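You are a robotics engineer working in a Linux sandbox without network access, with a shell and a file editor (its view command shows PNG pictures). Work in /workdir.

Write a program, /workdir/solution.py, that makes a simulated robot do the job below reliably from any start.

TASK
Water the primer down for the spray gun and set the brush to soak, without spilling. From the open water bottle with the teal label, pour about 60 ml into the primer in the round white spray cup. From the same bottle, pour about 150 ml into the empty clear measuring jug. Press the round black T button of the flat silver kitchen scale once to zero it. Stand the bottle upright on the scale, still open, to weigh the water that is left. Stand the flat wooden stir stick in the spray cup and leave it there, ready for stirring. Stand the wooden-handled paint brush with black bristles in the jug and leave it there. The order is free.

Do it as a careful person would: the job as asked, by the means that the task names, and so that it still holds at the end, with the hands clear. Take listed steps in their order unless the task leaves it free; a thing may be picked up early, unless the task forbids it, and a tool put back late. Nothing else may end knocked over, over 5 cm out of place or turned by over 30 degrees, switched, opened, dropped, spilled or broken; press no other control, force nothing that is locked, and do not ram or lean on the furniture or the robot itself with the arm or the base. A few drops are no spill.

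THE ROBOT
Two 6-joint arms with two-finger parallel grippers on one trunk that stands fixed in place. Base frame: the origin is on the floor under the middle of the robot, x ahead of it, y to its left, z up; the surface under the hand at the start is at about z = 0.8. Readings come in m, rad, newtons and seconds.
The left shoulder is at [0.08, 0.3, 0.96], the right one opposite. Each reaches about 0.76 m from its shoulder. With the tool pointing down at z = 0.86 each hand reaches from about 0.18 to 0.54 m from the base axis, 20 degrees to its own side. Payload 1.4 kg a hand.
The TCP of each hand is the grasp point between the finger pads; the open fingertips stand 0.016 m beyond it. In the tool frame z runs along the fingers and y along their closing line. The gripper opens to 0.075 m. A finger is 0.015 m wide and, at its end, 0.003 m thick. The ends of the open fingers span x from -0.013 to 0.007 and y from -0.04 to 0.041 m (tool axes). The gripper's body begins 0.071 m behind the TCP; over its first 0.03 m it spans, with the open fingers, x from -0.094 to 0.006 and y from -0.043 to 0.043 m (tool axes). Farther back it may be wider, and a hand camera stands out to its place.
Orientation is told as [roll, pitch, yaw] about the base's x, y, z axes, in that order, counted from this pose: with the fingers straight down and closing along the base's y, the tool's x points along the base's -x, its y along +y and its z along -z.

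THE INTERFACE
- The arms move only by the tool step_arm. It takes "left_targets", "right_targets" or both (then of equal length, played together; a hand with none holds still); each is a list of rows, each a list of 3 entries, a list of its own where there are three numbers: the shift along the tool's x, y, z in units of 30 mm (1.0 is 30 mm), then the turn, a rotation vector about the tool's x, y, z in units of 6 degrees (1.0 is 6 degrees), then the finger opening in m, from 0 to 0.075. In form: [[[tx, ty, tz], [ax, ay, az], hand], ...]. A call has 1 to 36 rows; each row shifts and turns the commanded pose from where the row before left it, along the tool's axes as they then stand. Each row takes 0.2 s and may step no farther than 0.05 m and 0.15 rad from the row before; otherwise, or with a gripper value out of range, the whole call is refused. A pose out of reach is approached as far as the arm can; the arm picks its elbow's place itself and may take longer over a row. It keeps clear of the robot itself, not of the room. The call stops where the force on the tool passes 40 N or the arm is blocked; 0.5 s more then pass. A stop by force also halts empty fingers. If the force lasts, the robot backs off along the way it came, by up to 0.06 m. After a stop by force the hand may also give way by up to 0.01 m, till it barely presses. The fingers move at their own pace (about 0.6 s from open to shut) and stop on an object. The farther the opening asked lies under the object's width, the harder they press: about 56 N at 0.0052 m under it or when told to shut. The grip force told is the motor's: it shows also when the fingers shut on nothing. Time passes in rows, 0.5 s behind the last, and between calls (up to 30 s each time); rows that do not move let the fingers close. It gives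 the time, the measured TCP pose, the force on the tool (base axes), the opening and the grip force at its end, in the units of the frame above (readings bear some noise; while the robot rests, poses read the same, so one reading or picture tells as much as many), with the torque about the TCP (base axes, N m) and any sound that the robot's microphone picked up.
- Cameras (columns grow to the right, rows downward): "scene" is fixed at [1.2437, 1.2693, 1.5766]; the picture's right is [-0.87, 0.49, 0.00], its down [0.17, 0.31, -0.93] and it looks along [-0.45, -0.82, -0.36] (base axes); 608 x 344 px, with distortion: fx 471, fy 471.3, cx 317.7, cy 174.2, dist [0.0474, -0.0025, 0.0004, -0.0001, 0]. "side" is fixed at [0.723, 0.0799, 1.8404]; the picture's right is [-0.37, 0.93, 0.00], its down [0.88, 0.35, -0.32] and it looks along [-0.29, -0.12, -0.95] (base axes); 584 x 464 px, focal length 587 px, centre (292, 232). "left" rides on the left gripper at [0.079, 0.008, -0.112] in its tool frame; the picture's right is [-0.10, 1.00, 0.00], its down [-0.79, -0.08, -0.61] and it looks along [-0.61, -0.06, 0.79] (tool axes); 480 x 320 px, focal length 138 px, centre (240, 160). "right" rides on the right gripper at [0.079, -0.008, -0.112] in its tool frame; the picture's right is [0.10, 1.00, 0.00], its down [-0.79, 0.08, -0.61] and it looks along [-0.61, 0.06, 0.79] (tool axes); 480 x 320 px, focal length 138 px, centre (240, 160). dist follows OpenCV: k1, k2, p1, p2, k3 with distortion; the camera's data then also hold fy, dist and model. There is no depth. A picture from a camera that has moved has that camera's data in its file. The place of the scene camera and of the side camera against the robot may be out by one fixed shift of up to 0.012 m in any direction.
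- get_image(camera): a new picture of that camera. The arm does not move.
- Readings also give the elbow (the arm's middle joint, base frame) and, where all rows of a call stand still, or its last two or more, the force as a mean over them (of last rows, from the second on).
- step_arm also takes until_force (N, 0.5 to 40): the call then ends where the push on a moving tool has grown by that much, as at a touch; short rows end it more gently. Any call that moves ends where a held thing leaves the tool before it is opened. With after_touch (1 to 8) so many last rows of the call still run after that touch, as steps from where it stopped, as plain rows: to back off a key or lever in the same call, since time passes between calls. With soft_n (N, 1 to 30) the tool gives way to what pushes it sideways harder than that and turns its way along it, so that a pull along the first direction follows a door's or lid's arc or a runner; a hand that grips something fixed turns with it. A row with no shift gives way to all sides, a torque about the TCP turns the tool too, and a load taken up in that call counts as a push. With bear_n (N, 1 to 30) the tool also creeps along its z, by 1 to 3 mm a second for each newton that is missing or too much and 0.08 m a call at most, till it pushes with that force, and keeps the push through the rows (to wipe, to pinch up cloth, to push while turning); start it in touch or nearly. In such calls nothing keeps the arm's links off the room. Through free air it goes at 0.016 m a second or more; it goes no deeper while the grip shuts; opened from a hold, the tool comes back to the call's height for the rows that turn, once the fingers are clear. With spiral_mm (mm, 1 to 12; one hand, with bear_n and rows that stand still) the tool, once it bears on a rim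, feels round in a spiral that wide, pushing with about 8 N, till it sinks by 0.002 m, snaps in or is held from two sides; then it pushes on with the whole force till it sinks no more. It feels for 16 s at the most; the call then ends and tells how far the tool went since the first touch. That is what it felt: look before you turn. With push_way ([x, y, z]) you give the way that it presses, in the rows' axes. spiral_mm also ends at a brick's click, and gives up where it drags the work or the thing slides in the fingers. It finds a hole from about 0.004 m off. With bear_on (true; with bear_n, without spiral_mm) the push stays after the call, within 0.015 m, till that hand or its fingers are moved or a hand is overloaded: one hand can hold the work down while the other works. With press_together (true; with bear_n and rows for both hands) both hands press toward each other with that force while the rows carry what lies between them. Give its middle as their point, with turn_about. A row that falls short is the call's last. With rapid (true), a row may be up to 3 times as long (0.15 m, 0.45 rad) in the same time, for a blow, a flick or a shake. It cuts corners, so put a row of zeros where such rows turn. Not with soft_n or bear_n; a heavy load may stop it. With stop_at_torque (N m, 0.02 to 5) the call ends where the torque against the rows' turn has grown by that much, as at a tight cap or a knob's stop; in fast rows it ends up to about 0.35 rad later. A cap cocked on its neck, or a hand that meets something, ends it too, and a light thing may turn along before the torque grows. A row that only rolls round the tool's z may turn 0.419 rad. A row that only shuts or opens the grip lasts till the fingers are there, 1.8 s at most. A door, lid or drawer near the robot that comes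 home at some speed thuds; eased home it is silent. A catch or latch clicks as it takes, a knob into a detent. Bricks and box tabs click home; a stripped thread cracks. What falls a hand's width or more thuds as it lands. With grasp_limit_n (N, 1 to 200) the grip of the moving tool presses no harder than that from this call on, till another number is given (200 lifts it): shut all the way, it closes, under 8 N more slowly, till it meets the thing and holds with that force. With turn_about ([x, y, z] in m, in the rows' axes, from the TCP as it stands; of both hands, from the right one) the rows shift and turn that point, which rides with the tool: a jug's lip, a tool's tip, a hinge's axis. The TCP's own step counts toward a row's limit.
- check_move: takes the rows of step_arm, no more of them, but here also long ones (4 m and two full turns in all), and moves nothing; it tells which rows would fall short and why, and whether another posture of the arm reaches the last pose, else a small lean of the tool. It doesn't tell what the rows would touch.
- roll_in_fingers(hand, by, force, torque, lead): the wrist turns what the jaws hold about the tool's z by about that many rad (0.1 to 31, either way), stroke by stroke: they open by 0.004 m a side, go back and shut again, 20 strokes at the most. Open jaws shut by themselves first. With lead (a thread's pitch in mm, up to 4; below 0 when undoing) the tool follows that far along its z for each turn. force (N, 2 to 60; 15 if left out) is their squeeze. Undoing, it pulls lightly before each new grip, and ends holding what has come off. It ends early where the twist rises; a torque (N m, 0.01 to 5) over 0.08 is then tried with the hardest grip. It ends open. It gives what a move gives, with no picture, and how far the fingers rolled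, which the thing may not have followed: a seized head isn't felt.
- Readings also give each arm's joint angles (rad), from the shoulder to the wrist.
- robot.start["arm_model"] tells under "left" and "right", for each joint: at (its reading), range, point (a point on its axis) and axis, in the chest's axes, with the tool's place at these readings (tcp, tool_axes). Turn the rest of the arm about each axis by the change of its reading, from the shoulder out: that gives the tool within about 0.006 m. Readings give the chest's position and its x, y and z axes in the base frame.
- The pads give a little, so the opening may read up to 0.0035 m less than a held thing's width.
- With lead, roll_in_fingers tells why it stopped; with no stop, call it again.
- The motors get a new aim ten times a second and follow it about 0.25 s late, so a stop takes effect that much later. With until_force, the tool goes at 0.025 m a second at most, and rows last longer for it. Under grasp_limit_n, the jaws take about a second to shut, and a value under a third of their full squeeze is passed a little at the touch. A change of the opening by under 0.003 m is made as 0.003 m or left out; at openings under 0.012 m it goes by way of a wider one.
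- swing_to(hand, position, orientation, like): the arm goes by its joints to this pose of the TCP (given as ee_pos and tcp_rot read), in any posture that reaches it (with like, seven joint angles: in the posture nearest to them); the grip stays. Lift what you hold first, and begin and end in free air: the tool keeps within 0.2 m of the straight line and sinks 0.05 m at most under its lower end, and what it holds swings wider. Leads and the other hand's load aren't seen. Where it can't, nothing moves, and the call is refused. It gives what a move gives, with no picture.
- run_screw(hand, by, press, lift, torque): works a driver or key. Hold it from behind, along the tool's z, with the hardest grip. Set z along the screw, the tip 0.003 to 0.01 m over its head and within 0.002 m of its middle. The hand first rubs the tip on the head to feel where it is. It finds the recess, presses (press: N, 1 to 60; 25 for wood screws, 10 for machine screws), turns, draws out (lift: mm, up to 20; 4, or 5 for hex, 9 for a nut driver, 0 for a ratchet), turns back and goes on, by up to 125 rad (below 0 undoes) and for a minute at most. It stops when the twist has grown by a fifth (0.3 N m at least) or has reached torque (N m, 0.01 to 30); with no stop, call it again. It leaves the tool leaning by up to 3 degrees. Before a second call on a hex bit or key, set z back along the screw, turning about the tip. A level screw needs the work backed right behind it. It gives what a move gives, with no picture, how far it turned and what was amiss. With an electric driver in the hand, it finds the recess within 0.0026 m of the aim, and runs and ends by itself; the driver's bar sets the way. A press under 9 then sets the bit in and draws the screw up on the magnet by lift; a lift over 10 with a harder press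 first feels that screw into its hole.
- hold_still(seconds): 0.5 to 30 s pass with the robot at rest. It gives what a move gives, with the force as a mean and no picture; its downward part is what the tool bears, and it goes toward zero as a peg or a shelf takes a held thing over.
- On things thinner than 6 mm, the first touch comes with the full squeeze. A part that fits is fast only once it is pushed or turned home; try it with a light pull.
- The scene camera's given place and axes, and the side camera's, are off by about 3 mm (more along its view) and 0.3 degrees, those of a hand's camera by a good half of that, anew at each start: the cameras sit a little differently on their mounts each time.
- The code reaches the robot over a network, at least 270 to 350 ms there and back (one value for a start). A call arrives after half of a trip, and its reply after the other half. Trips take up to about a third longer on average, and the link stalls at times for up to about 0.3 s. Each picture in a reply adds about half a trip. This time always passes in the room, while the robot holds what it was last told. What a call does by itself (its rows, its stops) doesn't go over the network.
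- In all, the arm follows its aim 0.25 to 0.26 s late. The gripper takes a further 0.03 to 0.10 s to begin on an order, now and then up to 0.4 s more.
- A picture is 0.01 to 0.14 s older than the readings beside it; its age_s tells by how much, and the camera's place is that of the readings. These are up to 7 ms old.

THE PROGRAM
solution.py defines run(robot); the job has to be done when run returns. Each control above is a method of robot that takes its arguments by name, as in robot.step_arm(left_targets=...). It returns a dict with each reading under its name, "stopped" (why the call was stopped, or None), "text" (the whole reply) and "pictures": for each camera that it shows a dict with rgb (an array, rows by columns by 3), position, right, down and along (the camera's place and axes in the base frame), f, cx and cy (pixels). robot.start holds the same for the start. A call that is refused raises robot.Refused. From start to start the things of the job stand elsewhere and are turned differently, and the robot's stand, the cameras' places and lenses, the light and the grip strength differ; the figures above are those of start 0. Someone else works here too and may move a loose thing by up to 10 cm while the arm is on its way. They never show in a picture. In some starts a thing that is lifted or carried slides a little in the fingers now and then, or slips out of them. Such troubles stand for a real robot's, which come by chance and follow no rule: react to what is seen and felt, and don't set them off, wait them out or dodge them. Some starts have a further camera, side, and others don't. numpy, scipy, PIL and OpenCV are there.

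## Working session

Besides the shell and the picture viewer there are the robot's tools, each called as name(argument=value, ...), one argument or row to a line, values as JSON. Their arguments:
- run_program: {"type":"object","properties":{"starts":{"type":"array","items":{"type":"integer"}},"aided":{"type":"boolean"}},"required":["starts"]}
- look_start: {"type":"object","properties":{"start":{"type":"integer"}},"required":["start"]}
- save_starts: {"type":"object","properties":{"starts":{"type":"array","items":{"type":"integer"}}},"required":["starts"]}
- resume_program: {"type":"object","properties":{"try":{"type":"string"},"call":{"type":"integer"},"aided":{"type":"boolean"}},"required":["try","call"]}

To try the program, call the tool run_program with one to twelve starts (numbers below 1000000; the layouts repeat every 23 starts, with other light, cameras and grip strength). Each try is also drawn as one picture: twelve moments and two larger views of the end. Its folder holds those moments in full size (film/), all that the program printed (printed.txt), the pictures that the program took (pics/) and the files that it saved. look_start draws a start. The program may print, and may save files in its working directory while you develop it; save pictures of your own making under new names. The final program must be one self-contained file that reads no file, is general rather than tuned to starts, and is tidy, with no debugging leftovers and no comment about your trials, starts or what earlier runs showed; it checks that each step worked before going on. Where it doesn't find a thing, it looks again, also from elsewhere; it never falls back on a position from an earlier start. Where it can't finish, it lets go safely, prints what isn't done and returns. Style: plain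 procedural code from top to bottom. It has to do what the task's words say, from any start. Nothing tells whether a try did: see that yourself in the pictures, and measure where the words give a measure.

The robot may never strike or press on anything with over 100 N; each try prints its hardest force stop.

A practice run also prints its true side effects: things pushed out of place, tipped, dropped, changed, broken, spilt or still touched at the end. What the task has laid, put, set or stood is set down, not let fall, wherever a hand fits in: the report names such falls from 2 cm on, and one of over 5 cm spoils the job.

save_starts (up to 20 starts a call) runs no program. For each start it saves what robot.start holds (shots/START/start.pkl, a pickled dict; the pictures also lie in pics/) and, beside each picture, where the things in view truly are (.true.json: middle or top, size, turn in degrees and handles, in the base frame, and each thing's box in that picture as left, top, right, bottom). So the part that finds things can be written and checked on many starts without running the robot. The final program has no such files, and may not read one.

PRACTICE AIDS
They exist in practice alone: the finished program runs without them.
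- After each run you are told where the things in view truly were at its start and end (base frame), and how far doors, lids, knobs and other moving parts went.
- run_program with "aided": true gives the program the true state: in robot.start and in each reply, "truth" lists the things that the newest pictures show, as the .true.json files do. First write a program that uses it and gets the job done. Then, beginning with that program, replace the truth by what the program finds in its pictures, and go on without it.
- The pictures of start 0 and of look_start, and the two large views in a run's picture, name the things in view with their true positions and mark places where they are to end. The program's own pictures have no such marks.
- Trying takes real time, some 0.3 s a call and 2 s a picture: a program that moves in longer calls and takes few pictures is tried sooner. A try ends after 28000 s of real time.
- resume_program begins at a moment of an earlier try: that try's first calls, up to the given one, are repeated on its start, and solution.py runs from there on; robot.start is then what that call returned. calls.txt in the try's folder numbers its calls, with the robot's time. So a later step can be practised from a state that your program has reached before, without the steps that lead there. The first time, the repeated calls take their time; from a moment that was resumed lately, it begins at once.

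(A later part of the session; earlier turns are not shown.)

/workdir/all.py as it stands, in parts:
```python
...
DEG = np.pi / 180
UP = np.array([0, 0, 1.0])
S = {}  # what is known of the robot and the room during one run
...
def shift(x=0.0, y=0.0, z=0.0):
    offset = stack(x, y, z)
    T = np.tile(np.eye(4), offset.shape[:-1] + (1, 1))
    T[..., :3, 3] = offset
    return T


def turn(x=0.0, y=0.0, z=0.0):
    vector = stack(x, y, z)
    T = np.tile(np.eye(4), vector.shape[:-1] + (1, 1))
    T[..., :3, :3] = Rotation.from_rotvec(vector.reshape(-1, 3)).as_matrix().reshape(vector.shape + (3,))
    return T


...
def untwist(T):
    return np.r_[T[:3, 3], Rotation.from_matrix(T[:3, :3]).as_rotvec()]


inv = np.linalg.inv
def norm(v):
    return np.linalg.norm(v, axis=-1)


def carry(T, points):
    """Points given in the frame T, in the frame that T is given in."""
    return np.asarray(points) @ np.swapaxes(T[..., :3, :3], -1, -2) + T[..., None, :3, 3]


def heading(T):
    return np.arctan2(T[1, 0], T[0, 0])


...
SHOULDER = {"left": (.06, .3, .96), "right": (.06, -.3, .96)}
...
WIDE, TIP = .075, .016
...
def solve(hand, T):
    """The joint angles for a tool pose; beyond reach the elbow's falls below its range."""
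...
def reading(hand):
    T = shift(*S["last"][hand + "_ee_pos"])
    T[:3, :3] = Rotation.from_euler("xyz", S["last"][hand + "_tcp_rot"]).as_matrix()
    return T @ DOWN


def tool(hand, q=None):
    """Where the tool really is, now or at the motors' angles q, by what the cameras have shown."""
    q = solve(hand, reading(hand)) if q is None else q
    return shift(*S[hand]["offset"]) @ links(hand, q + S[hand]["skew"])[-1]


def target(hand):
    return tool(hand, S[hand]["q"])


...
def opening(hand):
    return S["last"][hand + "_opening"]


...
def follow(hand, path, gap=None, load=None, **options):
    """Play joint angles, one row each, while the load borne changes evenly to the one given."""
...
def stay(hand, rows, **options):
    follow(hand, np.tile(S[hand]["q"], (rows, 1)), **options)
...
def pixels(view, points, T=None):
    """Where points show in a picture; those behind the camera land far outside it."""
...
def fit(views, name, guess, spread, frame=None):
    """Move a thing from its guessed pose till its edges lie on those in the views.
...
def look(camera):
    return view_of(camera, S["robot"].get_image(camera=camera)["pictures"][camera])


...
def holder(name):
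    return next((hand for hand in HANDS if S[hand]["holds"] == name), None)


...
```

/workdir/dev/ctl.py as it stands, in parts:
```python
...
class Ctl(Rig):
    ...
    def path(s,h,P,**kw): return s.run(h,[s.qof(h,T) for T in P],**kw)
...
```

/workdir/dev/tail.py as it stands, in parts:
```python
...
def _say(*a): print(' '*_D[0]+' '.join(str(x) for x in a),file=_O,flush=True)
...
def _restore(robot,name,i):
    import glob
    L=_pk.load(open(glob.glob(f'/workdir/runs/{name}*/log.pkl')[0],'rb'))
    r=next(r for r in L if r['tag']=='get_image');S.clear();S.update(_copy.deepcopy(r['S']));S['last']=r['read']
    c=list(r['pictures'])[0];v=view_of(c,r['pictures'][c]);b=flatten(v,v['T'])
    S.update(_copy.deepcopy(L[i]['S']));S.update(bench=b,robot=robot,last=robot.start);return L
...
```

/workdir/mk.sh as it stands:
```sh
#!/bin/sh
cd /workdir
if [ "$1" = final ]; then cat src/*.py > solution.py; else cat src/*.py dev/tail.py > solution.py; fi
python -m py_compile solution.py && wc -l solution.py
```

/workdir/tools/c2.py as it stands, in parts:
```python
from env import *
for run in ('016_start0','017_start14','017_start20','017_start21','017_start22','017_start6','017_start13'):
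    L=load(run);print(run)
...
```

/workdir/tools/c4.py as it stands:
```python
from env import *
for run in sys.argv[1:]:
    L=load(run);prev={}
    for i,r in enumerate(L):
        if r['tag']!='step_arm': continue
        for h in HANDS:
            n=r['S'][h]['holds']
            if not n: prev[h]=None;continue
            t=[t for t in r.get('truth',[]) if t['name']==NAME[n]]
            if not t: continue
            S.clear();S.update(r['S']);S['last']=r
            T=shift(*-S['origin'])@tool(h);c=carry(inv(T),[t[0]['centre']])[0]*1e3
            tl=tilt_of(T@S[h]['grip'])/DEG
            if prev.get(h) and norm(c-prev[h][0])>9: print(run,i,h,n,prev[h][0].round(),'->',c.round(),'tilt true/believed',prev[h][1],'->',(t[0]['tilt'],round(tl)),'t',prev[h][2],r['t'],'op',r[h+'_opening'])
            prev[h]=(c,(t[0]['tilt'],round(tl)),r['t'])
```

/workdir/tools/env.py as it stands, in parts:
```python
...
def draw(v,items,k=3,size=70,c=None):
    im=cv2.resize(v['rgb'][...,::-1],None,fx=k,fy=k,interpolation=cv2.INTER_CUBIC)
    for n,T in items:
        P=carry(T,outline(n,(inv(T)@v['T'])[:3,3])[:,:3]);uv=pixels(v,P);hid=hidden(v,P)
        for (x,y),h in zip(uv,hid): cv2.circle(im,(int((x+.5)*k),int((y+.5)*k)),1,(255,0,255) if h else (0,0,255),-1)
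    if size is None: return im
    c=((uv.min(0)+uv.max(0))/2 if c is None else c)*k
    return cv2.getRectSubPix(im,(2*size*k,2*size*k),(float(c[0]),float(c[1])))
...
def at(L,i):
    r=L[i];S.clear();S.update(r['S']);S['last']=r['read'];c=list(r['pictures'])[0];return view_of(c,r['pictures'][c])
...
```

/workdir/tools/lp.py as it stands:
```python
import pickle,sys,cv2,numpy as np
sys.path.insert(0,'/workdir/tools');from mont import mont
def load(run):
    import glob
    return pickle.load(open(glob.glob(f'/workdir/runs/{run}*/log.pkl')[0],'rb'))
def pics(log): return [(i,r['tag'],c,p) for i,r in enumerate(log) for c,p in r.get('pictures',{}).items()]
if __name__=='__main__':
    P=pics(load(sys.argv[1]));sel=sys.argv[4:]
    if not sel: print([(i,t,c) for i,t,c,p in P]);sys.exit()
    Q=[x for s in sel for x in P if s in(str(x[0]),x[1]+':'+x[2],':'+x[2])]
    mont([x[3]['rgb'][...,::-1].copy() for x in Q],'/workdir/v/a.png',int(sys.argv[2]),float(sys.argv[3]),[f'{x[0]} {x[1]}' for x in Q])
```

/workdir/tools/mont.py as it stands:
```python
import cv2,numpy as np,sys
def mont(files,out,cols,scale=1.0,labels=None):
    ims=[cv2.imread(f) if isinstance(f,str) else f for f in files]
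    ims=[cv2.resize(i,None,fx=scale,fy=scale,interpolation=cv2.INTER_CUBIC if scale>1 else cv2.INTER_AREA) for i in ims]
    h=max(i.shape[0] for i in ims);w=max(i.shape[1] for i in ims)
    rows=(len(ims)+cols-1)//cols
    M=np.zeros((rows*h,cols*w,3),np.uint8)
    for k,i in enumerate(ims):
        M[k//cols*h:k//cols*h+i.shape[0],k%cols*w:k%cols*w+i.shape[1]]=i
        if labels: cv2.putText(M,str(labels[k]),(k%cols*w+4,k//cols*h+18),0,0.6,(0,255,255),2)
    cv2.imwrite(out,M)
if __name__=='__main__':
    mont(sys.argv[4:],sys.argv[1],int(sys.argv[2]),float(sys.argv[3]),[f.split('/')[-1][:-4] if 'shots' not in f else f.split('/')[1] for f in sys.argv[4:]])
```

```bash
cd /workdir && grep -n -B22 -A3 "cannot reach" runs/022_start2308/out.txt | cut -c1-200; echo; cd tools; python c4.py 022_start2318 2>&1 | tail -20; cd ..; awk '/POURED \(.cup., 47/{f=1} f' runs/022_start2318/out.txt | sed -n 1,95p | grep -v "^ *plan" | cut -c1-170
```

```text
521- fit brush right232 q=0.21 w=71 moved [0 0 0] [-0.5  0.2 -0.4] | vs truth [ 4 13 24] tilt 83.5/77
522- fit brush right232 q=0.17 w=41 moved [ 5 13  6] [ 0.1  5.9 -0. ] | vs truth [  1   8 -29] tilt 81.6/77
523- fit brush right232 q=0.27 w=42 moved [ 2 -2  2] [-0.  -0.4  1.6] | vs truth [  3   6 -27] tilt 81.2/77
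524- fit brush side230+scene231 q=0.43 w=98 moved [ 3  7 -7] [2.8 2.1 0. ] | vs truth [ 1  9 -7] tilt 77.8/77
525- fit brush side230+scene231 q=0.38 w=99 moved [ -1   7 -11] [0.1 3.8 0. ] | vs truth [-1 12  1] tilt 79.6/77
526- fit brush side230+scene231 q=0.44 w=100 moved [ 2 -2 -7] [ 2.8 -1.7  0.2] | vs truth [ 0  9 -6] tilt 77.8/77
527- fit brush side230+scene231 q=0.39 w=98 moved [ 1 12  9] [0.  3.2 0. ] | vs truth [-2 11 -2] tilt 78.9/77
528- fit brush side230+scene231 q=0.44 w=97 moved [ 1 -2 -5] [ 2.7 -1.1  0. ] | vs truth [-1  9 -7] tilt 77.7/77
529- fit brush side230+scene231 q=0.34 w=99 moved [  0   5 -17] [0.  3.5 0. ] | vs truth [ 2 15 18] tilt 79.3/77
530- fit brush side230+scene231 q=0.37 w=97 moved [-1  0 -3] [-0.3 -0.3 -0.5] | vs truth [ 1 15 15] tilt 78.9/77
531- fit brush side230+scene231 q=0.34 w=100 moved [ 8 11 16] [0.  1.2 0. ] | vs truth [  2   5 -18] tilt 76.9/77
532- fit brush side230+scene231 q=0.42 w=97 moved [1 2 6] [ 2.6  0.3 -0.5] | vs truth [  4   7 -12] tilt 77.2/77
533-   r #233 n=4 at [ 0.476 -0.181  1.151] err [ 0  0 -5] [-0.4  0.8 -0. ] op 0.0302 36.1 F [-7.1, 3.5, -6.2]
534- fit brush side234+scene235 q=0.41 w=97 moved [2 2 0] [ 1.9 -0.1  0.1] | vs truth [ 4  9 -7] tilt 76.0/75
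535- fit brush side234+scene235 q=0.36 w=96 moved [ 0  0 -9] [-0.  -0.1  0. ] | vs truth [ 3 10 -4] tilt 75.9/75
536- fit brush side234+scene235 q=0.41 w=96 moved [ 1 -1 -2] [2.  0.  0.1] | vs truth [ 5  9 -6] tilt 76.0/75
537- fit brush side234+scene235 q=0.35 w=93 moved [1 3 7] [-0. -0.  0.] | vs truth [  2   8 -12] tilt 76.0/75
538- fit brush side234+scene235 q=0.41 w=94 moved [1 0 2] [ 1.9 -0.2  0. ] | vs truth [  3   8 -10] tilt 75.9/75
539- fit brush side234+scene235 q=0.32 w=104 moved [ 5  9 10] [ 0.  0. -0.] | vs truth [11 24 38] tilt 76.1/75
540- fit brush side234+scene235 q=0.34 w=103 moved [3 1 6] [-0.7 -0.2 -0.4] | vs truth [13 25 44] tilt 76.0/75
541- fit brush side234+scene235 q=0.29 w=103 moved [ -2  -2 -10] [-0.  -0.9  0. ] | vs truth [ -3  -3 -52] tilt 75.2/75
542- fit brush side234+scene235 q=0.30 w=105 moved [  2   1 -14] [ 0.6  3.3 -0.3] | vs truth [ -1  -2 -65] tilt 78.5/75
543: TROUBLE the arm cannot reach there
544-> recover #236 t=634.1 real=1941
545- plan [0. 0.] cost 0.00
546- > park left #236 t=634.1 real=1941

022_start2318 82 left bottle [-9.  2. -1.] -> [-6. -2.  7.] tilt true/believed (1, 1) -> (71, 71) t 205.0 216.3 op 0.0563
022_start2318 87 left bottle [-10.  -4.   7.] -> [-9.  3.  1.] tilt true/believed (72, 71) -> (3, 2) t 228.2 237.1 op 0.056
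022_start2318 135 left bottle [-11.   4.  -4.] -> [20.  2.  6.] tilt true/believed (0, 0) -> (1, 0) t 365.2 367.9 op 0.0568
022_start2318 158 left bottle [-11.   3.  -4.] -> [15.  2.  4.] tilt true/believed (0, 0) -> (1, 0) t 429.9 432.5 op 0.0558
022_start2318 180 left bottle [-10.   3.  -5.] -> [27.  2.  8.] tilt true/believed (0, 0) -> (1, 0) t 481.6 484.3 op 0.0555
022_start2318 234 left stick [51. -0. 15.] -> [54.  4.  7.] tilt true/believed (1, 1) -> (90, 88) t 625.9 635.4 op 0.027
022_start2318 246 left stick [56.  6. 10.] -> [70.  7. 31.] tilt true/believed (85, 86) -> (47, 86) t 657.4 658.9 op 0.0745
022_start2318 294 right brush [70.  3. 25.] -> [70. -6. 51.] tilt true/believed (86, 84) -> (66, 84) t 766.3 767.7 op 0.0747
 POURED ('cup', 47.0)
> stand_bottle scale #116 t=313.9 real=1248
   l #116 n=31 at [0.565 0.334 0.947] err [-1  2 -2] [ 0.5  0.6 -0.2] op 0.0563 9.1 F [-3.2, -2.9, -0.5]
 survey sca 0.81/87[4 4] cup 0.66/119[4 5] jug 0.36/182 sti 0.75/132[4 5] bru 0.50/104[-1 10] 
 fit bottle side117+scene118 q=0.50 w=151 moved [ 0 -1 -2] [-0.  -1.2 -0. ] | vs truth [0 3 2] tilt 0.6/1
 fit bottle side117+scene118 q=0.49 w=153 moved [ 0 -1 -2] [-0. -0. -0.] | vs truth [0 3 3] tilt 0.8/1
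 fit bottle side117+scene118 q=0.50 w=151 moved [ -1  -1 -14] [-0.  -1.2  0. ] | vs truth [0 3 2] tilt 0.6/1
 fit bottle side117+scene118 q=0.50 w=151 moved [0 0 0] [-0.   0.1 -0. ] | vs truth [0 3 2] tilt 0.5/1
 fit bottle side117+scene118 q=0.50 w=148 moved [ 0 -1  9] [-0.  -1.4 -0. ] | vs truth [0 3 2] tilt 0.8/1
 fit bottle side117+scene118 q=0.50 w=148 moved [0 0 0] [-0.   0.1  0. ] | vs truth [0 3 2] tilt 0.7/1
 fit bottle side117+scene118 q=0.49 w=151 moved [  0  -1 -38] [-0.  -1.2 -0. ] | vs truth [0 3 3] tilt 0.6/1
 fit bottle side117+scene118 q=0.50 w=150 moved [ 0  0 -1] [-0.  0.  0.] | vs truth [0 3 2] tilt 0.6/1
 fit bottle side117+scene118 q=0.49 w=149 moved [ 0 -1 32] [-0.  -1.4 -0. ] | vs truth [0 4 1] tilt 0.8/1
 fit bottle side117+scene118 q=0.49 w=150 moved [0 0 1] [ 0.   0.1 -0. ] | vs truth [0 3 2] tilt 0.7/1
   l #119 n=11 at [0.565 0.335 0.899] err [2 3 6] [ 0.2 -1.1 -0.5] op 0.0563 9.8 F [0.2, 0.8, 2.6]
   l #120 n=5 at [0.565 0.335 0.899] err [2 3 6] [-0.3 -1.5 -0.6] op 0.0563 9.3 F [-1.0, -2.3, 2.1]
   l #121 n=1 at [0.565 0.335 0.899] err [2 3 5] [-0.1 -1.4 -0.6] op 0.075 0.0 F [-3.3, -1.2, 1.7]
   l #122 n=11 at [0.528 0.403 0.917] err [0 2 1] [-0.1  0.1 -0.1] op 0.075 0.1 F [-6.0, -9.7, 0.6]
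> read_scale #123 t=334.3 real=1329
   l #123 n=22 at [0.48  0.333 0.892] err [ 0  2 -1] [-0.   0.1 -0.2] op 0.075 0.0 F [-0.7, 0.9, 2.0]
 fit scale left124 q=0.83 w=81 moved [-3 -3 -2] [-1.3 -0.5  0.7] | vs truth [ 1  0 -2] tilt 1.4/0
 display 160
WEIGH 160 {'jug': 145, 'cup': 41} bias -0.31
> take_bottle #125 t=340.1 real=1340
   l #125 n=34 at [0.506 0.421 0.961] err [1 3 2] [ 0.2  0.2 -0. ] op 0.075 0.0 F [-2.9, -4.1, 1.1]
 survey sca 0.80/108[4 4] bot 0.60/186[2 3] cup 0.66/119[4 5] jug 0.36/182 sti 0.75/132[4 5] bru 0.49/104[-1 10] 
 fit bottle left128 q=0.52 w=149 moved [-1  0  0] [-0.3  0.7  0. ] | vs truth [0 4 1] tilt 0.8/0
   l #129 n=9 at [0.538 0.385 0.92 ] err [1 2 0] [-0.  -0.2 -0.5] op 0.075 0.0 F [2.7, 4.1, -1.1]
 fit bottle left130 q=0.53 w=163 moved [1 1 0] [-0.2  0.8 -0. ] | vs truth [3 4 1] tilt 0.8/0
   l #131 n=9 at [0.569 0.335 0.907] err [-2  1 -3] [-0.   0.4 -0.3] op 0.075 0.1 F [-3.8, -2.2, 1.0]
   l #132 n=1 at [0.569 0.335 0.907] err [ 0  2 -3] [ 0.   0.  -0.3] op 0.0578 8.5 F [0.4, 1.4, 1.2]
   l #133 n=3 at [0.569 0.335 0.907] err [ 0  2 -4] [ 0.1  0.  -0.2] op 0.0575 7.9 F [-0.2, 1.5, 2.2]
   l #134 n=5 at [0.569 0.335 0.907] err [ 1  2 -3] [-0.  -0.1 -0.1] op 0.0575 7.1 F [1.0, 1.9, 0.2]
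   l #135 n=9 at [0.561 0.348 0.97 ] err [2 2 2] [ 0.4 -0.  -0.1] op 0.0568 9.2 F [5.6, 5.1, -2.1]
 fit bottle side136+scene137 q=0.41 w=158 moved [ 5 -6 -9] [-0.  -0.8 -0. ] | vs truth [ 7  2 24] tilt 0.6/1
 fit bottle side136+scene137 q=0.41 w=159 moved [ 5 -6 -9] [-0. -0. -0.] | vs truth [ 7  2 24] tilt 0.3/1
 fit bottle side136+scene137 q=0.41 w=156 moved [  5  -6 -21] [ 0. -1. -0.] | vs truth [ 7  1 25] tilt 0.8/1
 fit bottle side136+scene137 q=0.41 w=156 moved [0 0 0] [-0. -0. -0.] | vs truth [ 7  1 24] tilt 0.8/1
 fit bottle side136+scene137 q=0.53 w=149 moved [  1  -3 -19] [ 0.  -1.1 -0. ] | vs truth [3 4 2] tilt 0.9/1
 fit bottle side136+scene137 q=0.53 w=149 moved [0 0 0] [-0.  -0.1 -0. ] | vs truth [3 4 2] tilt 0.9/1
 fit bottle side136+scene137 q=0.23 w=174 moved [-3  5  4] [  0.  -10.5  -0. ] | vs truth [-1 12 74] tilt 10.3/1
 fit bottle side136+scene137 q=0.23 w=173 moved [0 0 0] [-0. -0. -0.] | vs truth [-1 12 74] tilt 10.3/1
 fit bottle side136+scene137 q=0.52 w=148 moved [ 1 -3  4] [ 0.  -2.9 -0. ] | vs truth [2 5 1] tilt 2.6/1
 fit bottle side136+scene137 q=0.52 w=148 moved [0 0 0] [-0.   0.1 -0. ] | vs truth [2 5 1] tilt 2.5/1
> pour cup #138 t=367.9 real=1424
 POURED None
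> stand_bottle scale #138 t=367.9 real=1424
   l #139 n=55 at [0.562 0.335 0.98 ] err [ 0  0 -1] [-0.2  0.1 -0.3] op 0.0565 8.6 F [-3.1, 0.2, -0.4]
 survey sca 0.81/85[4 4] cup 0.66/119[4 5] jug 0.36/182 sti 0.75/132[4 5] bru 0.50/105[ 0 10] 
 fit bottle side140+scene141 q=0.53 w=149 moved [-1  3  0] [ 0.  -0.7  0. ] | vs truth [2 4 0] tilt 0.8/1
 fit bottle side140+scene141 q=0.52 w=148 moved [-1  3  1] [-0.  0. -0.] | vs truth [2 4 1] tilt 0.2/1
 fit bottle side140+scene141 q=0.52 w=147 moved [ -1   3 -11] [ 0.  -0.6  0. ] | vs truth [2 4 2] tilt 0.7/1
 fit bottle side140+scene141 q=0.52 w=146 moved [0 0 0] [-0.  0. -0.] | vs truth [2 4 1] tilt 0.7/1
 fit bottle side140+scene141 q=0.52 w=149 moved [-1  3 12] [ 0.  -0.6 -0. ] | vs truth [2 4 1] tilt 0.7/1
 fit bottle side140+scene141 q=0.52 w=149 moved [0 0 0] [-0.   0.1 -0. ] | vs truth [2 4 1] tilt 0.6/1
 fit bottle side140+scene141 q=0.41 w=157 moved [  4   0 -13] [-0.   0.4  0. ] | vs truth [ 7  1 24] tilt 0.4/1
 fit bottle side140+scene141 q=0.41 w=157 moved [0 0 0] [ 0.  -0.1 -0. ] | vs truth [ 7  1 24] tilt 0.4/1
 fit bottle side140+scene141 q=0.52 w=147 moved [-1  3 36] [ 0.  -0.3  0. ] | vs truth [2 3 0] tilt 0.4/1
 fit bottle side140+scene141 q=0.52 w=147 moved [0 0 0] [ 0.  0. -0.] | vs truth [2 3 1] tilt 0.4/1
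   l #142 n=12 at [0.563 0.332 0.93 ] err [2 2 5] [ 0.3 -1.  -0. ] op 0.0565 8.8 F [-0.4, 0.5, 1.5]
   l #143 n=5 at [0.563 0.332 0.93 ] err [3 2 4] [ 0.2 -1.1 -0. ] op 0.0565 8.4 F [-1.1, -0.3, 3.2]
   l #144 n=1 at [0.563 0.332 0.93 ] err [3 3 5] [ 0.2 -1.2 -0. ] op 0.0745 0.0 F [0.2, 0.3, 0.3]
   l #145 n=11 at [0.499 0.376 0.95 ] err [1 1 0] [-0.3  0.3 -0.2] op 0.0745 0.0 F [3.7, 0.7, -1.7]
> read_scale #146 t=397.6 real=1528
   l #146 n=34 at [0.48  0.333 0.892] err [ 1  2 -2] [-0.1 -0.1 -0.1] op 0.0745 0.1 F [-2.4, -0.1, 0.7]
 fit scale left147 q=0.83 w=81 moved [-3 -3 -2] [-1.6 -0.7  0.6] | vs truth [ 1  1 -2] tilt 1.7/0
 display 160
WEIGH 160 {'jug': 145, 'cup': 41} bias -0.31
> take_bottle #148 t=405.9 real=1543
   l #148 n=34 at [0.506 0.421 0.961] err [1 2 2] [ 0.1 -0.1 -0. ] op 0.0745 0.0 F [-3.9, -5.8, 0.6]
 survey sca 0.79/108[4 4] bot 0.58/186[2 4] cup 0.66/119[4 5] jug 0.36/182 sti 0.75/132[4 5] bru 0.50/105[ 0 10] 
 fit bottle left151 q=0.54 w=151 moved [-2 -1  1] [-0.2  0.7 -0. ] | vs truth [0 3 2] tilt 0.7/0
   l #152 n=8 at [0.534 0.387 0.92 ] err [1 1 0] [-0.3 -0.1 -0.2] op 0.0745 0.0 F [4.3, 6.7, -0.3]
 fit bottle left153 q=0.56 w=163 moved [ 2  1 -1] [-0.3  0.6 -0. ] | vs truth [4 4 0] tilt 0.7/0
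   l #154 n=9 at [0.565 0.338 0.907] err [-1  1 -2] [ 0.1  0.1 -0.4] op 0.0745 0.1 F [-1.2, 1.1, 1.4]
   l #155 n=1 at [0.565 0.338 0.907] err [ 0  1 -3] [-0.   0.2 -0.1] op 0.0573 7.7 F [-4.8, -3.7, 0.9]
   l #156 n=3 at [0.565 0.338 0.907] err [ 0  1 -3] [-0.1  0.2 -0.1] op 0.056 9.9 F [-1.9, -0.2, 1.8]
   l #157 n=5 at [0.565 0.338 0.907] err [ 1  1 -3] [-0.2  0.1  0.1] op 0.056 10.0 F [0.1, 1.3, -0.8]
   l #158 n=9 at [0.557 0.35  0.97 ] err [ 1  2 -1] [0.  0.1 0.1] op 0.0558 7.9 F [-0.7, -1.3, -4.0]
 fit bottle side159+scene160 q=0.41 w=155 moved [ 6 -5 -6] [-0.  -2.3  0. ] | vs truth [ 8  3 22] tilt 2.3/1
 fit bottle side159+scene160 q=0.39 w=156 moved [ 6 -6 -4] [-0.  0.  0.] | vs truth [ 8  1 24] tilt 0.1/1
```

```bash
cd /workdir/tools && cat > c6.py <<'E'
from env import *
for run,idx in (('022_start2313',(18,22,24,25,26,27,28)),('017_start13',(18,22,24,25,26,27,28))):
    L=load(run)
    print(run,'origin',L[20]['S']['origin'],'offset',L[24]['S']['left']['offset'],'skew',L[24]['S']['left']['skew'])
    for i in idx:
        r=L[i];S.clear();S.update(r['S']);S['last']=r
        a=S['left'];qc=solve('left',a['command'])
        print(i,'want',a['q'],'cmd',qc,'\n    read',solve('left',reading('left')),'J',np.array(r['left_joint angles']),'tcp',r['left_ee_pos'],'tool',tool('left')[:3,3])
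        if 'water bottle' in r['tr']: print('    bottle',r['tr']['water bottle']['centre'],r['tr']['water bottle']['tilt'], r['text'][-200:] if 'short' in r['text'] else '')
    print(L[0]['arm_model']['left'] if 'arm_model' in L[0] else '')
E
python c6.py | cut -c1-900
```

```text
022_start2313 origin [ 0.002  0.003 -0.001] offset [-0.012  0.003  0.008] skew [ 0.     0.     0.    -0.057 -0.006 -0.032]
18 want [-0.163  0.815  1.591 -0.761  0.005  0.032] cmd [-0.159  0.828  1.601 -0.773 -0.001  0.037] 
    read [-0.163  0.815  1.602 -0.772  0.001  0.032] J [ 0.164  0.813  0.     1.599 -0.768  1.573 -0.031] tcp [0.7079, 0.1951, 0.9371] tool [0.697 0.194 0.955]
    bottle [0.822, 0.172, 0.9] 0 
22 want [-0.164  1.058  1.258 -0.671  0.006  0.032] cmd [-0.161  1.071  1.248 -0.659  0.003  0.037] 
    read [-0.162  1.059  1.258 -0.669  0.002  0.032] J [ 0.162  1.059  0.     1.253 -0.665  1.573 -0.031] tcp [0.7585, 0.1872, 0.9058] tool [0.748 0.187 0.925]
    bottle [0.822, 0.172, 0.9] 0 
24 want [-0.165  1.425  0.521 -0.302  0.008  0.032] cmd [-0.165  1.438  0.511 -0.29   0.008  0.037] 
    read [-0.165  1.447  0.504 -0.264  0.004  0.032] J [ 0.164  1.454  0.     0.487 -0.255  1.574 -0.031] tcp [0.8159, 0.1766, 0.887] tool [0.807 0.177 0.908]
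    bottle [0.822, 0.172, 0.9] 0 
25 want [-0.165  1.425  0.521 -0.302  0.008  0.032] cmd [-0.165  1.438  0.511 -0.29   0.008  0.037] 
    read [-0.165  1.44   0.513 -0.294  0.004  0.037] J [ 0.166  1.449  0.     0.489 -0.279  1.576 -0.037] tcp [0.8174, 0.1759, 0.8949] tool [0.808 0.176 0.916]
    bottle [0.838, 0.174, 0.9] 0 
26 want [-0.165  1.425  0.521 -0.302  0.008  0.032] cmd [-0.165  1.438  0.511 -0.29   0.008  0.037] 
    read [-0.165  1.44   0.513 -0.294  0.004  0.037] J [ 0.166  1.449  0.     0.489 -0.279  1.576 -0.037] tcp [0.8174, 0.1759, 0.895] tool [0.808 0.176 0.916]
    bottle [0.838, 0.174, 0.9] 0 
27 want [-0.165  1.425  0.521 -0.302  0.008  0.032] cmd [-0.165  1.438  0.511 -0.29   0.008  0.037] 
    read [-0.165  1.438  0.515 -0.294  0.003  0.037] J [ 0.164  1.443  0.     0.499 -0.283  1.574 -0.037] tcp [0.8174, 0.1763, 0.8954] tool [0.808 0.177 0.917]
    bottle [0.838, 0.175, 0.9] 0 
28 want [-0.166  0.797  1.45  -0.602  0.008  0.032] cmd [-0.166  0.784  1.46  -0.614  0.009  0.037] 
    read [-0.165  0.803  1.48  -0.624  0.003  0.038] J [ 0.166  0.803  0.     1.475 -0.618  1.574 -0.037] tcp [0.7219, 0.1917, 0.9652] tool [0.713 0.192 0.986]
    bottle [0.838, 0.175, 0.9] 0 
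{'at': [-0.00628, 0.46234, 0.0, 1.61321, 1.08123, 1.56696, -0.00471], 'range': [[-2.58309, 3.01942], [-1.53589, 2.05949], [0.0, 0.0], [0.03491, 3.05433], [-1.53589, 1.53589], [0.03491, 3.10669], [-2.05949, 2.05949]], 'point': [[0.06, 0.3, -0.0409], [0.08, 0.3001, 0.0], [0.08, 0.3001, 0.0], [0.1977, 0.3008, 0.2363], [0.4412, 0.3024, 0.1704], [0.4796, 0.3026, 0.0958], [0.4396, 0.3023, 0.0611]], 'axis': [[0.0, 0.0, -1.0], [-0.0063, 1.0, 0.0], [0.0, 0.0, 0.0], [-0.0063, 1.0, 0.0], [-0.0063, 1.0, 0.0], [0.9999, 0.0063, -0.015], [0.015, 0.004, 0.9999]], 'slides': [False, False, False, False, False, False, False], 'tcp': [0.3936, 0.3017, -0.0692], 'tool_axes': [[-0.9999, -0.0016, 0.015], [-0.0017, 1.0, -0.004], [-0.015, -0.004, -0.9999]]}
017_start13 origin [-0.003  0.004 -0.002] offset [-0.016  0.002  0.007] skew [ 0.     0.     0.    -0.054 -0.002 -0.03 ]
18 want [-0.148  0.82   1.561 -0.735 -0.035  0.031] cmd [-0.144  0.833  1.571 -0.747 -0.041  0.036] 
    read [-0.149  0.818  1.566 -0.732 -0.032  0.033] J [ 0.15   0.817  0.     1.56  -0.724  1.539 -0.033] tcp [0.7131, 0.1976, 0.9415] tool [0.699 0.198 0.955]
    bottle [0.822, 0.172, 0.9] 0 
22 want [-0.151  1.066  1.233 -0.653 -0.032  0.031] cmd [-0.15   1.079  1.223 -0.641 -0.034  0.036] 
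    read [-0.151  1.057  1.246 -0.654 -0.029  0.033] J [ 0.15   1.058  0.     1.239 -0.648  1.539 -0.033] tcp [0.7604, 0.1901, 0.9094] tool [0.748 0.189 0.927]
    bottle [0.822, 0.172, 0.9] 0 
24 want [-0.155  1.47   0.423 -0.248 -0.028  0.031] cmd [-0.159  1.483  0.413 -0.236 -0.022  0.036] 
    read [-0.155  1.473  0.443 -0.234 -0.028  0.033] J [ 0.155  1.485  0.     0.41  -0.213  1.543 -0.033] tcp [0.8184, 0.1782, 0.8904] tool [0.806 0.178 0.91 ]
    bottle [0.822, 0.172, 0.9] 0 
25 want [-0.155  1.47   0.423 -0.248 -0.028  0.031] cmd [-0.159  1.483  0.413 -0.236 -0.022  0.036] 
    read [-0.157  1.457  0.408 -0.302 -0.029  0.033] J [ 0.157  1.463  0.     0.391 -0.291  1.541 -0.035] tcp [0.8252, 0.1755, 0.9361] tool [0.811 0.175 0.956]
    bottle [0.819, 0.173, 0.9] 1 
26 want [-0.155  1.47   0.423 -0.248 -0.028  0.031] cmd [-0.159  1.483  0.413 -0.236 -0.022  0.036] 
    read [-0.157  1.454  0.414 -0.326 -0.028  0.034] J [ 0.157  1.463  0.     0.391 -0.312  1.541 -0.035] tcp [0.8259, 0.1756, 0.9409] tool [0.811 0.175 0.961]
    bottle [0.819, 0.173, 0.9] 2 
27 want [-0.155  1.47   0.423 -0.248 -0.028  0.031] cmd [-0.159  1.45   0.394 -0.316 -0.022  0.037] 
    read [-0.158  1.439  0.434 -0.346 -0.027  0.036] J [ 0.159  1.443  0.     0.419 -0.337  1.546 -0.037] tcp [0.8257, 0.1749, 0.947] tool [0.811 0.175 0.967]
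    bottle [0.816, 0.174, 0.901] 3 
28 want [-0.154  1.221  0.688 -0.263 -0.029  0.031] cmd [-0.157  1.175  0.678 -0.331 -0.025  0.037] 
    read [-0.156  1.187  0.722 -0.338 -0.026  0.037] J [ 0.157  1.189  0.     0.716 -0.332  1.546 -0.037] tcp [0.8069, 0.1795, 0.9912] tool [0.793 0.179 1.012]
    bottle [0.803, 0.176, 0.902] 6 
{'at': [-0.00436, 0.46216, 0.0, 1.61111, 1.08367, 1.56364, -0.00541], 'range': [[-2.58309, 3.01942], [-1.53589, 2.05949], [0.0, 0.0], [0.03491, 3.05433], [-1.53589, 1.53589], [0.03491, 3.10669], [-2.05949, 2.05949]], 'point': [[0.06, 0.3, -0.0409], [0.08, 0.3001, 0.0], [0.08, 0.3001, 0.0], [0.1977, 0.3006, 0.2363], [0.4413, 0.3017, 0.1709], [0.4797, 0.3019, 0.0963], [0.4396, 0.3014, 0.0616]], 'axis': [[0.0, 0.0, -1.0], [-0.0044, 1.0, 0.0], [0.0, 0.0, 0.0], [-0.0044, 1.0, 0.0], [-0.0044, 1.0, 0.0], [0.9999, 0.0044, -0.0154], [0.0153, 0.0073, 0.9999]], 'slides': [False, False, False, False, False, False, False], 'tcp': [0.3936, 0.3005, -0.0687], 'tool_axes': [[-0.9999, 0.001, 0.0153], [0.0009, 1.0, -0.0073], [-0.0153, -0.0073, -0.9999]]}
```

```bash
cd /workdir && sed -n 18,30p runs/022_start2313/calls.txt | cut -c1-150; cat > dev/resume.py <<'E'
def _run(robot):
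    L=_restore(robot,'022_start2313',23)
    S['left']=_copy.deepcopy(L[24]['S']['left'])
    stay('left',3)
    look('side');look('scene');look('left')
    T=target('left')
    q=S['left']['q'].copy()
    for e in (.40,.27):
        d=q[2]-e;n=q+np.array([0,d/2,-d,d/2,0,0])
        follow('left',np.linspace(S['left']['q'],n,8)[1:]);stay('left',2)
        _say(S['last']['left_joint angles'],S['last']['left_ee_pos'])
        look('side');look('scene');look('left')
E
./mk.sh
```

```text
18 53.5 s step_arm
19 53.8 s get_image
20 54.4 s get_image
21 55.8 s get_image
22 58.6 s step_arm
23 58.9 s get_image
24 62.1 s step_arm
25 67.8 s step_arm
26 69.3 s step_arm
27 70.8 s step_arm
28 74.6 s step_arm
29 80.1 s step_arm
30 81.2 s swing_to
1522 solution.py
```

resume_program(
  try="022_start2313",
  call=24,
  aided=true,
)

```text
start 2313: the program ran to its end; ended at 77 s after 16 calls; force stops 0; side effects: none; picture: runs/023_start2313/film.png
truly, at the start (base frame, m): kitchen scale tare button middle [0.454, 0.175, 0.819], slid to -0.0 (shut 0.0, open 0.002); water bottle middle [0.822, 0.172, 0.9], turned -114.0 degrees; spray cup middle [0.506, 0.047, 0.859], turned -87.0 degrees; measuring jug middle [0.599, -0.135, 0.873], turned -158.0 degrees; kitchen scale pan top [0.558, 0.23, 0.818], turned -90.0 degrees; stir stick middle [0.371, 0.025, 0.802], turned -86.0 degrees; paint brush middle [0.419, -0.265, 0.808], turned -180.0 degrees; water bottle cap middle [0.41, 0.27, 0.805], turned -90.0 degrees; kitchen scale middle [0.54, 0.23, 0.809], turned -90.0 degrees
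truly, at the end (base frame, m): kitchen scale tare button middle [0.454, 0.175, 0.819], slid to -0.0 (shut 0.0, open 0.002); water bottle middle [0.822, 0.172, 0.9], turned -114.0 degrees; spray cup middle [0.506, 0.047, 0.859], turned -87.0 degrees; measuring jug middle [0.599, -0.135, 0.873], turned -158.0 degrees; kitchen scale pan top [0.558, 0.23, 0.818], turned -90.0 degrees; stir stick middle [0.371, 0.025, 0.802], turned -86.0 degrees; paint brush middle [0.419, -0.265, 0.808], turned -180.0 degrees; paint can key middle [0.934, 0.271, 0.803], turned -51.0 degrees; kitchen scale middle [0.54, 0.23, 0.809], turned -90.0 degrees; dust sheet middle [1.025, 0.0, 0.8], its own corners [[0.625, 0.62, 0.8], [0.625, -0.62, 0.8], [1.425, -0.62, 0.8], [1.425, 0.62, 0.8]], 100% lying open; water bottle cap middle [0.41, 0.27, 0.805], turned -90.0 degrees; primer can middle [1.203, 0.077, 0.894], turned -90.0 degrees
truly, parts that move: kitchen scale tare button slides from 0 (shut) to 2 (open) mm: -0 at the start, -0 to 2 on the way, -0 at the end
```

```bash
cd /workdir/tools && cat ../runs/023_start2313/out.txt | cut -c1-200; cat > c7.py <<'E'
from env import *
L=load('023_start2313');ims=[]
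for i,r in enumerate(L):
    if r['tag']=='get_image' and i<len(L)-2:
        v=at(L,i);c=r['kw']['camera'];B=S['things']['bottle']
        k=5 if c!='left' else 2
        im=draw(v,[('bottle',B)],k=k,size=None)
        T=tool('left');P=carry(T,[(0,0,0),(0,.0375,TIP),(0,-.0375,TIP),(0,0,-.071)])
        for x,y in pixels(v,P): cv2.circle(im,(int((x+.5)*k),int((y+.5)*k)),3,(0,255,0),-1)
        cc=pixels(v,carry(T,[(0,0,0)]))[0]*k
        ims.append(cv2.getRectSubPix(im,(480,480),(float(cc[0]),float(cc[1]))))
cv2.imwrite('/tmp/m.png',np.vstack([np.hstack(ims[i:i+3]) for i in (0,6)]))
E
python c7.py
```

```text
  l #1 n=3 at [0.808 0.177 0.925] err [ -1   0 -23] [ 0.3  1.9 -0.3] op 0.075 0.1 F [13.7, -2.2, -3.9]
  l #5 n=7 at [0.812 0.176 0.924] err [ -2   0 -24] [ 0.3  2.1 -0.3] op 0.075 0.0 F [8.1, -1.0, -3.4]
  l #6 n=2 at [0.812 0.176 0.924] err [ -1   0 -19] [ 0.1  0.9 -0.2] op 0.075 0.1 F [9.2, -2.2, -3.5]
[0.164, 1.536, 0.0, 0.353, -0.227, 1.574, -0.031] [0.8204, 0.1757, 0.8838]
  l #10 n=7 at [0.813 0.176 0.924] err [-1  0  4] [-0.1 -0.3 -0.3] op 0.075 0.1 F [-5.5, 1.2, 1.8]
  l #11 n=2 at [0.813 0.176 0.924] err [-1  0  4] [-0.1 -0.3 -0.4] op 0.075 0.1 F [-4.5, 1.4, 2.8]
[0.166, 1.522, 0.0, 0.312, -0.195, 1.574, -0.031] [0.8223, 0.175, 0.9069]
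END {'jug': 0, 'cup': 0} None t 74.2 real 134 calls 17
```

View /tmp/m.png

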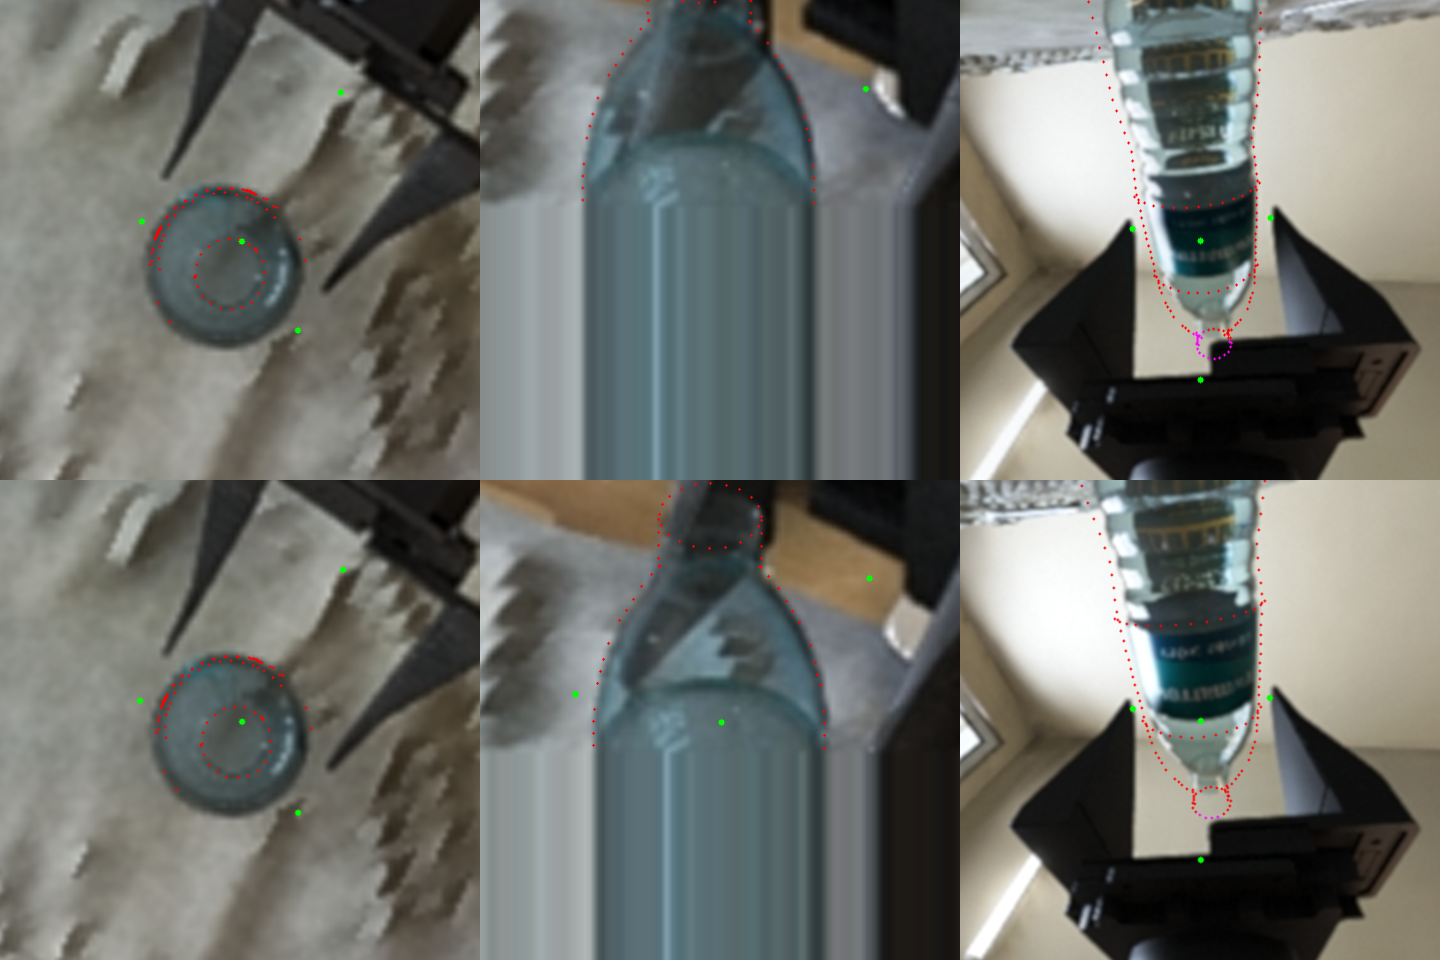

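```bash
cd /workdir/tools && cat > c8.py <<'E'
from env import *
import glob
for d in sorted(glob.glob('/workdir/runs/022*')+glob.glob('/workdir/runs/017*')+glob.glob('/workdir/runs/020*')):
    run=os.path.basename(d);L=load(run);n=0;o=''
    for i,r in enumerate(L):
        if r['tag']=='get_image' and r['kw']['camera']=='left' and 'bottle' in r['S']['things'] and not r['S']['left']['holds']:
            v=at(L,i);T=tool('left');B=S['things']['bottle']
            if abs(T[2,2])>.5 or norm((B-T)[:2,3])>.13 or n>3: continue
            mid=shift(*B[:3,3]+.1*UP)@turn(z=heading(T@turn(y=-np.pi/2)))
            p,q,_=fit([v],'bottle',B,(.015,.004,.008,.008,.02,0),mid)
            e=(inv(mid)@p@inv(B)@mid)
            reach=norm(T[:2,3]-SHOULDER['left'][:2])
            if n==0: o+=f"off {(S['left']['offset']*1e3).round()} sk {(S['left']['skew'][3:]/DEG).round(1)}"
            o+=f" | r{reach:.2f} {(e[:3,3]*1e3).round().astype(int)} {untwist(e)[4]/DEG:.1f} q{q:.2f}";n+=1
    print(run[4:],o,flush=True)
E
python c8.py
```

```text
start13 off [-17.   2.   1.] sk [-3.1 -0.1 -1.7] | r0.65 [25  4  1] -1.6 q0.73 | r0.70 [22  2  7] -0.8 q0.67 | r0.63 [24  0  5] -1.3 q0.71 | r0.68 [26  4  6] -1.2 q0.68
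start14 off [13. -8. -3.] sk [3.3 2.6 3.9] | r0.60 [-7  5  0] 1.1 q0.66 | r0.64 [12 -3  3] 0.1 q0.57 | r0.45 [-9 -2  6] 1.5 q0.56 | r0.48 [ 1  0 -2] -1.3 q0.62
start20 off [-3. -1.  1.] sk [-1.3 -1.6  1.7] | r0.60 [-11   0   6] 1.4 q0.68 | r0.65 [15 -2  2] 0.6 q0.65 | r0.46 [-6  6  4] 1.6 q0.63 | r0.48 [-5  1  0] 1.3 q0.58
start21 off [2. 6. 4.] sk [ 0.8 -0.8  3.4] | r0.60 [26  3  2] -0.8 q0.69 | r0.65 [25  2  2] -1.0 q0.67 | r0.40 [ 4 -2  6] 0.9 q0.51 | r0.42 [ 1 -1 -3] -1.4 q0.51
start22 off [19. 11. -5.] sk [ 2.8 -1.8 -2.7] | r0.64 [-4  0  3] 0.8 q0.58 | r0.69 [19  2 -1] -1.4 q0.60 | r0.51 [ 1  4 -6] -0.7 q0.57 | r0.54 [ 1  1 -1] -0.6 q0.56
start6 off [-4.  0. -4.] sk [-0.1  0.8  1.2] | r0.64 [7 7 1] -0.5 q0.72 | r0.68 [-4 -4 -3] -0.3 q0.69 | r0.50 [-6 -3 -3] 2.6 q0.53 | r0.52 [-5  2 -3] -2.1 q0.51
start2 off [3. 3. 2.] sk [ 1.1  0.1 -2.4] | r0.61 [25 -2  2] -1.2 q0.65 | r0.66 [31  7  1] -0.1 q0.56 | r0.40 [ 3  2 -4] 0.5 q0.59 | r0.42 [8 0 4] 1.9 q0.59
start4 off [ 7.  1. -3.] sk [0.9 2.2 0.9] | r0.60 [-10   7   0] 0.8 q0.63 | r0.64 [ 0 -3  0] -0.2 q0.57 | r0.41 [-1 -2  1] -0.8 q0.52 | r0.43 [-7  1  1] 0.7 q0.49
start5 off [ 2.  6. -3.] sk [ 0.4 -0.9  0.4] | r0.63 [-9  4 12] 0.6 q0.67 | r0.67 [16  5  0] -1.5 q0.68 | r0.46 [-11   4  -3] 0.8 q0.56 | r0.48 [-9 -1 -2] 0.5 q0.55
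start7 off [12. -4. -2.] sk [ 1.9 -0.   4.2] | r0.57 [4 2 4] 0.5 q0.66 | r0.62 [ 0 -2 -5] 0.6 q0.61 | r0.36 [-1 -2 -1] -0.6 q0.60 | r0.38 [ 1  3 -2] -1.0 q0.56
start8 off [-2.  4. -3.] sk [ 1.7 -0.9  0.2] | r0.58 [-10   3   6] 0.1 q0.67 | r0.61 [ 2 -1 -7] 0.0 q0.66 | r0.36 [2 2 2] 2.1 q0.64 | r0.39 [-4  1  1] 1.1 q0.57
start2301 off [ 3. -3.  3.] sk [-0.6  0.4  1.5] | r0.60 [27  0 -2] -0.3 q0.58 | r0.64 [22 -5  0] -1.5 q0.56 | r0.46 [ 1 -1  1] 0.7 q0.59 | r0.48 [ 2  1 -2] 0.1 q0.57
start2306 off [ 0.  1. -5.] sk [0.  0.7 1. ] | r0.63 [-2  9 -8] 0.5 q0.67 | r0.68 [ 4 -3  0] -0.0 q0.69 | r0.50 [-2 -3 -3] 0.1 q0.56 | r0.52 [-1  2  0] -0.7 q0.63
start2307 off [ 3. -0. -3.] sk [ 1.7 -0.1  4. ] | r0.58 [-1  4 -2] 0.2 q0.63 | r0.61 [ 3 -2  0] 0.1 q0.64 | r0.35 [-4 -1 -2] -0.7 q0.61 | r0.37 [ 1  2 -1] -0.6 q0.62
start2308 off [ 3.  6. -3.] sk [ 1.7 -0.8  0.4] | r0.57 [ 1  5 -2] 0.5 q0.62 | r0.61 [ 6 -3  0] 1.1 q0.62 | r0.37 [-3 -2 -1] -0.0 q0.57 | r0.40 [ 1  1 -1] -1.1 q0.56
start2309 off [-0.  5. -1.] sk [-0.6  1.2  1.3] | r0.61 [-1  9 -2] 0.3 q0.64 | r0.65 [ 3 -3  1] 0.9 q0.59 | r0.41 [-2 -4 -3] 0.3 q0.56 | r0.43 [ 0  1 -1] -0.4 q0.60
start2310 off [  1. -14.  -2.] sk [ 0.7  1.5 -2.7] | r0.59 [-4  6  3] 1.3 q0.52 | r0.62 [ 4  0 -1] 0.3 q0.55 | r0.35 [-10  -1   4] 1.9 q0.51 | r0.38 [ 1  0 -2] -1.6 q0.55
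start2313 off [-14.   2.   4.] sk [-3.3 -0.4 -1.8] | r0.65 [36  5  4] -0.7 q0.67 | r0.70 [30  4 10] -0.9 q0.61
start2318 off [13.  6. -1.] sk [ 2.  -0.6 -2.9] | r0.62 [-2 -4 -1] 2.7 q0.67 | r0.66 [-6 -2  2] -0.0 q0.60 | r0.46 [11  9 -1] -1.1 q0.61 | r0.48 [-4  2 -3] -0.5 q0.59
```

```bash
cd /workdir/tools && cat > c9.py <<'E'
from env import *
ims=[]
for run in ('022_start2313','022_start2301','022_start2306','017_start21','020_start2','017_start13'):
    L=load(run);row=[]
    for i,r in enumerate(L):
        if r['tag']=='get_image' and r['kw']['camera']=='side' and 'bottle' in r['S']['things']:
            v=at(L,i);T=tool('left');B=S['things']['bottle']
            if len(row)<1 and (abs(T[2,2])>.5 or norm((B-T)[:2,3])>.13): continue
            if len(row)>=3: break
            k=4
            im=draw(v,[('bottle',B if not holder('bottle') else T@S['left']['grip'])],k=k,size=None)
            g=opening('left')/2
            P=carry(T,[(0,0,0),(0,g,TIP),(0,-g,TIP),(0,0,-.071)])
            for x,y in pixels(v,P): cv2.circle(im,(int((x+.5)*k),int((y+.5)*k)),3,(0,255,0),-1)
            R=reading('left');P=carry(R,[(0,g,TIP),(0,-g,TIP)])
            for x,y in pixels(v,P): cv2.circle(im,(int((x+.5)*k),int((y+.5)*k)),3,(255,255,0),-1)
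            cc=pixels(v,carry(T,[(0,0,-.01)]))[0]*k
            im=cv2.getRectSubPix(im,(330,330),(float(cc[0]),float(cc[1])));cv2.putText(im,f'{run[9:]} {i}',(5,20),0,.6,(0,255,255),2);row.append(im)
    ims.append(np.vstack(row+[np.zeros_like(row[0])]*(3-len(row))))
m=np.hstack(ims);cv2.imwrite('/tmp/m.png',cv2.resize(m,None,fx=.8,fy=.8,interpolation=cv2.INTER_AREA))
E
python c9.py
```

```text
(no output)
```

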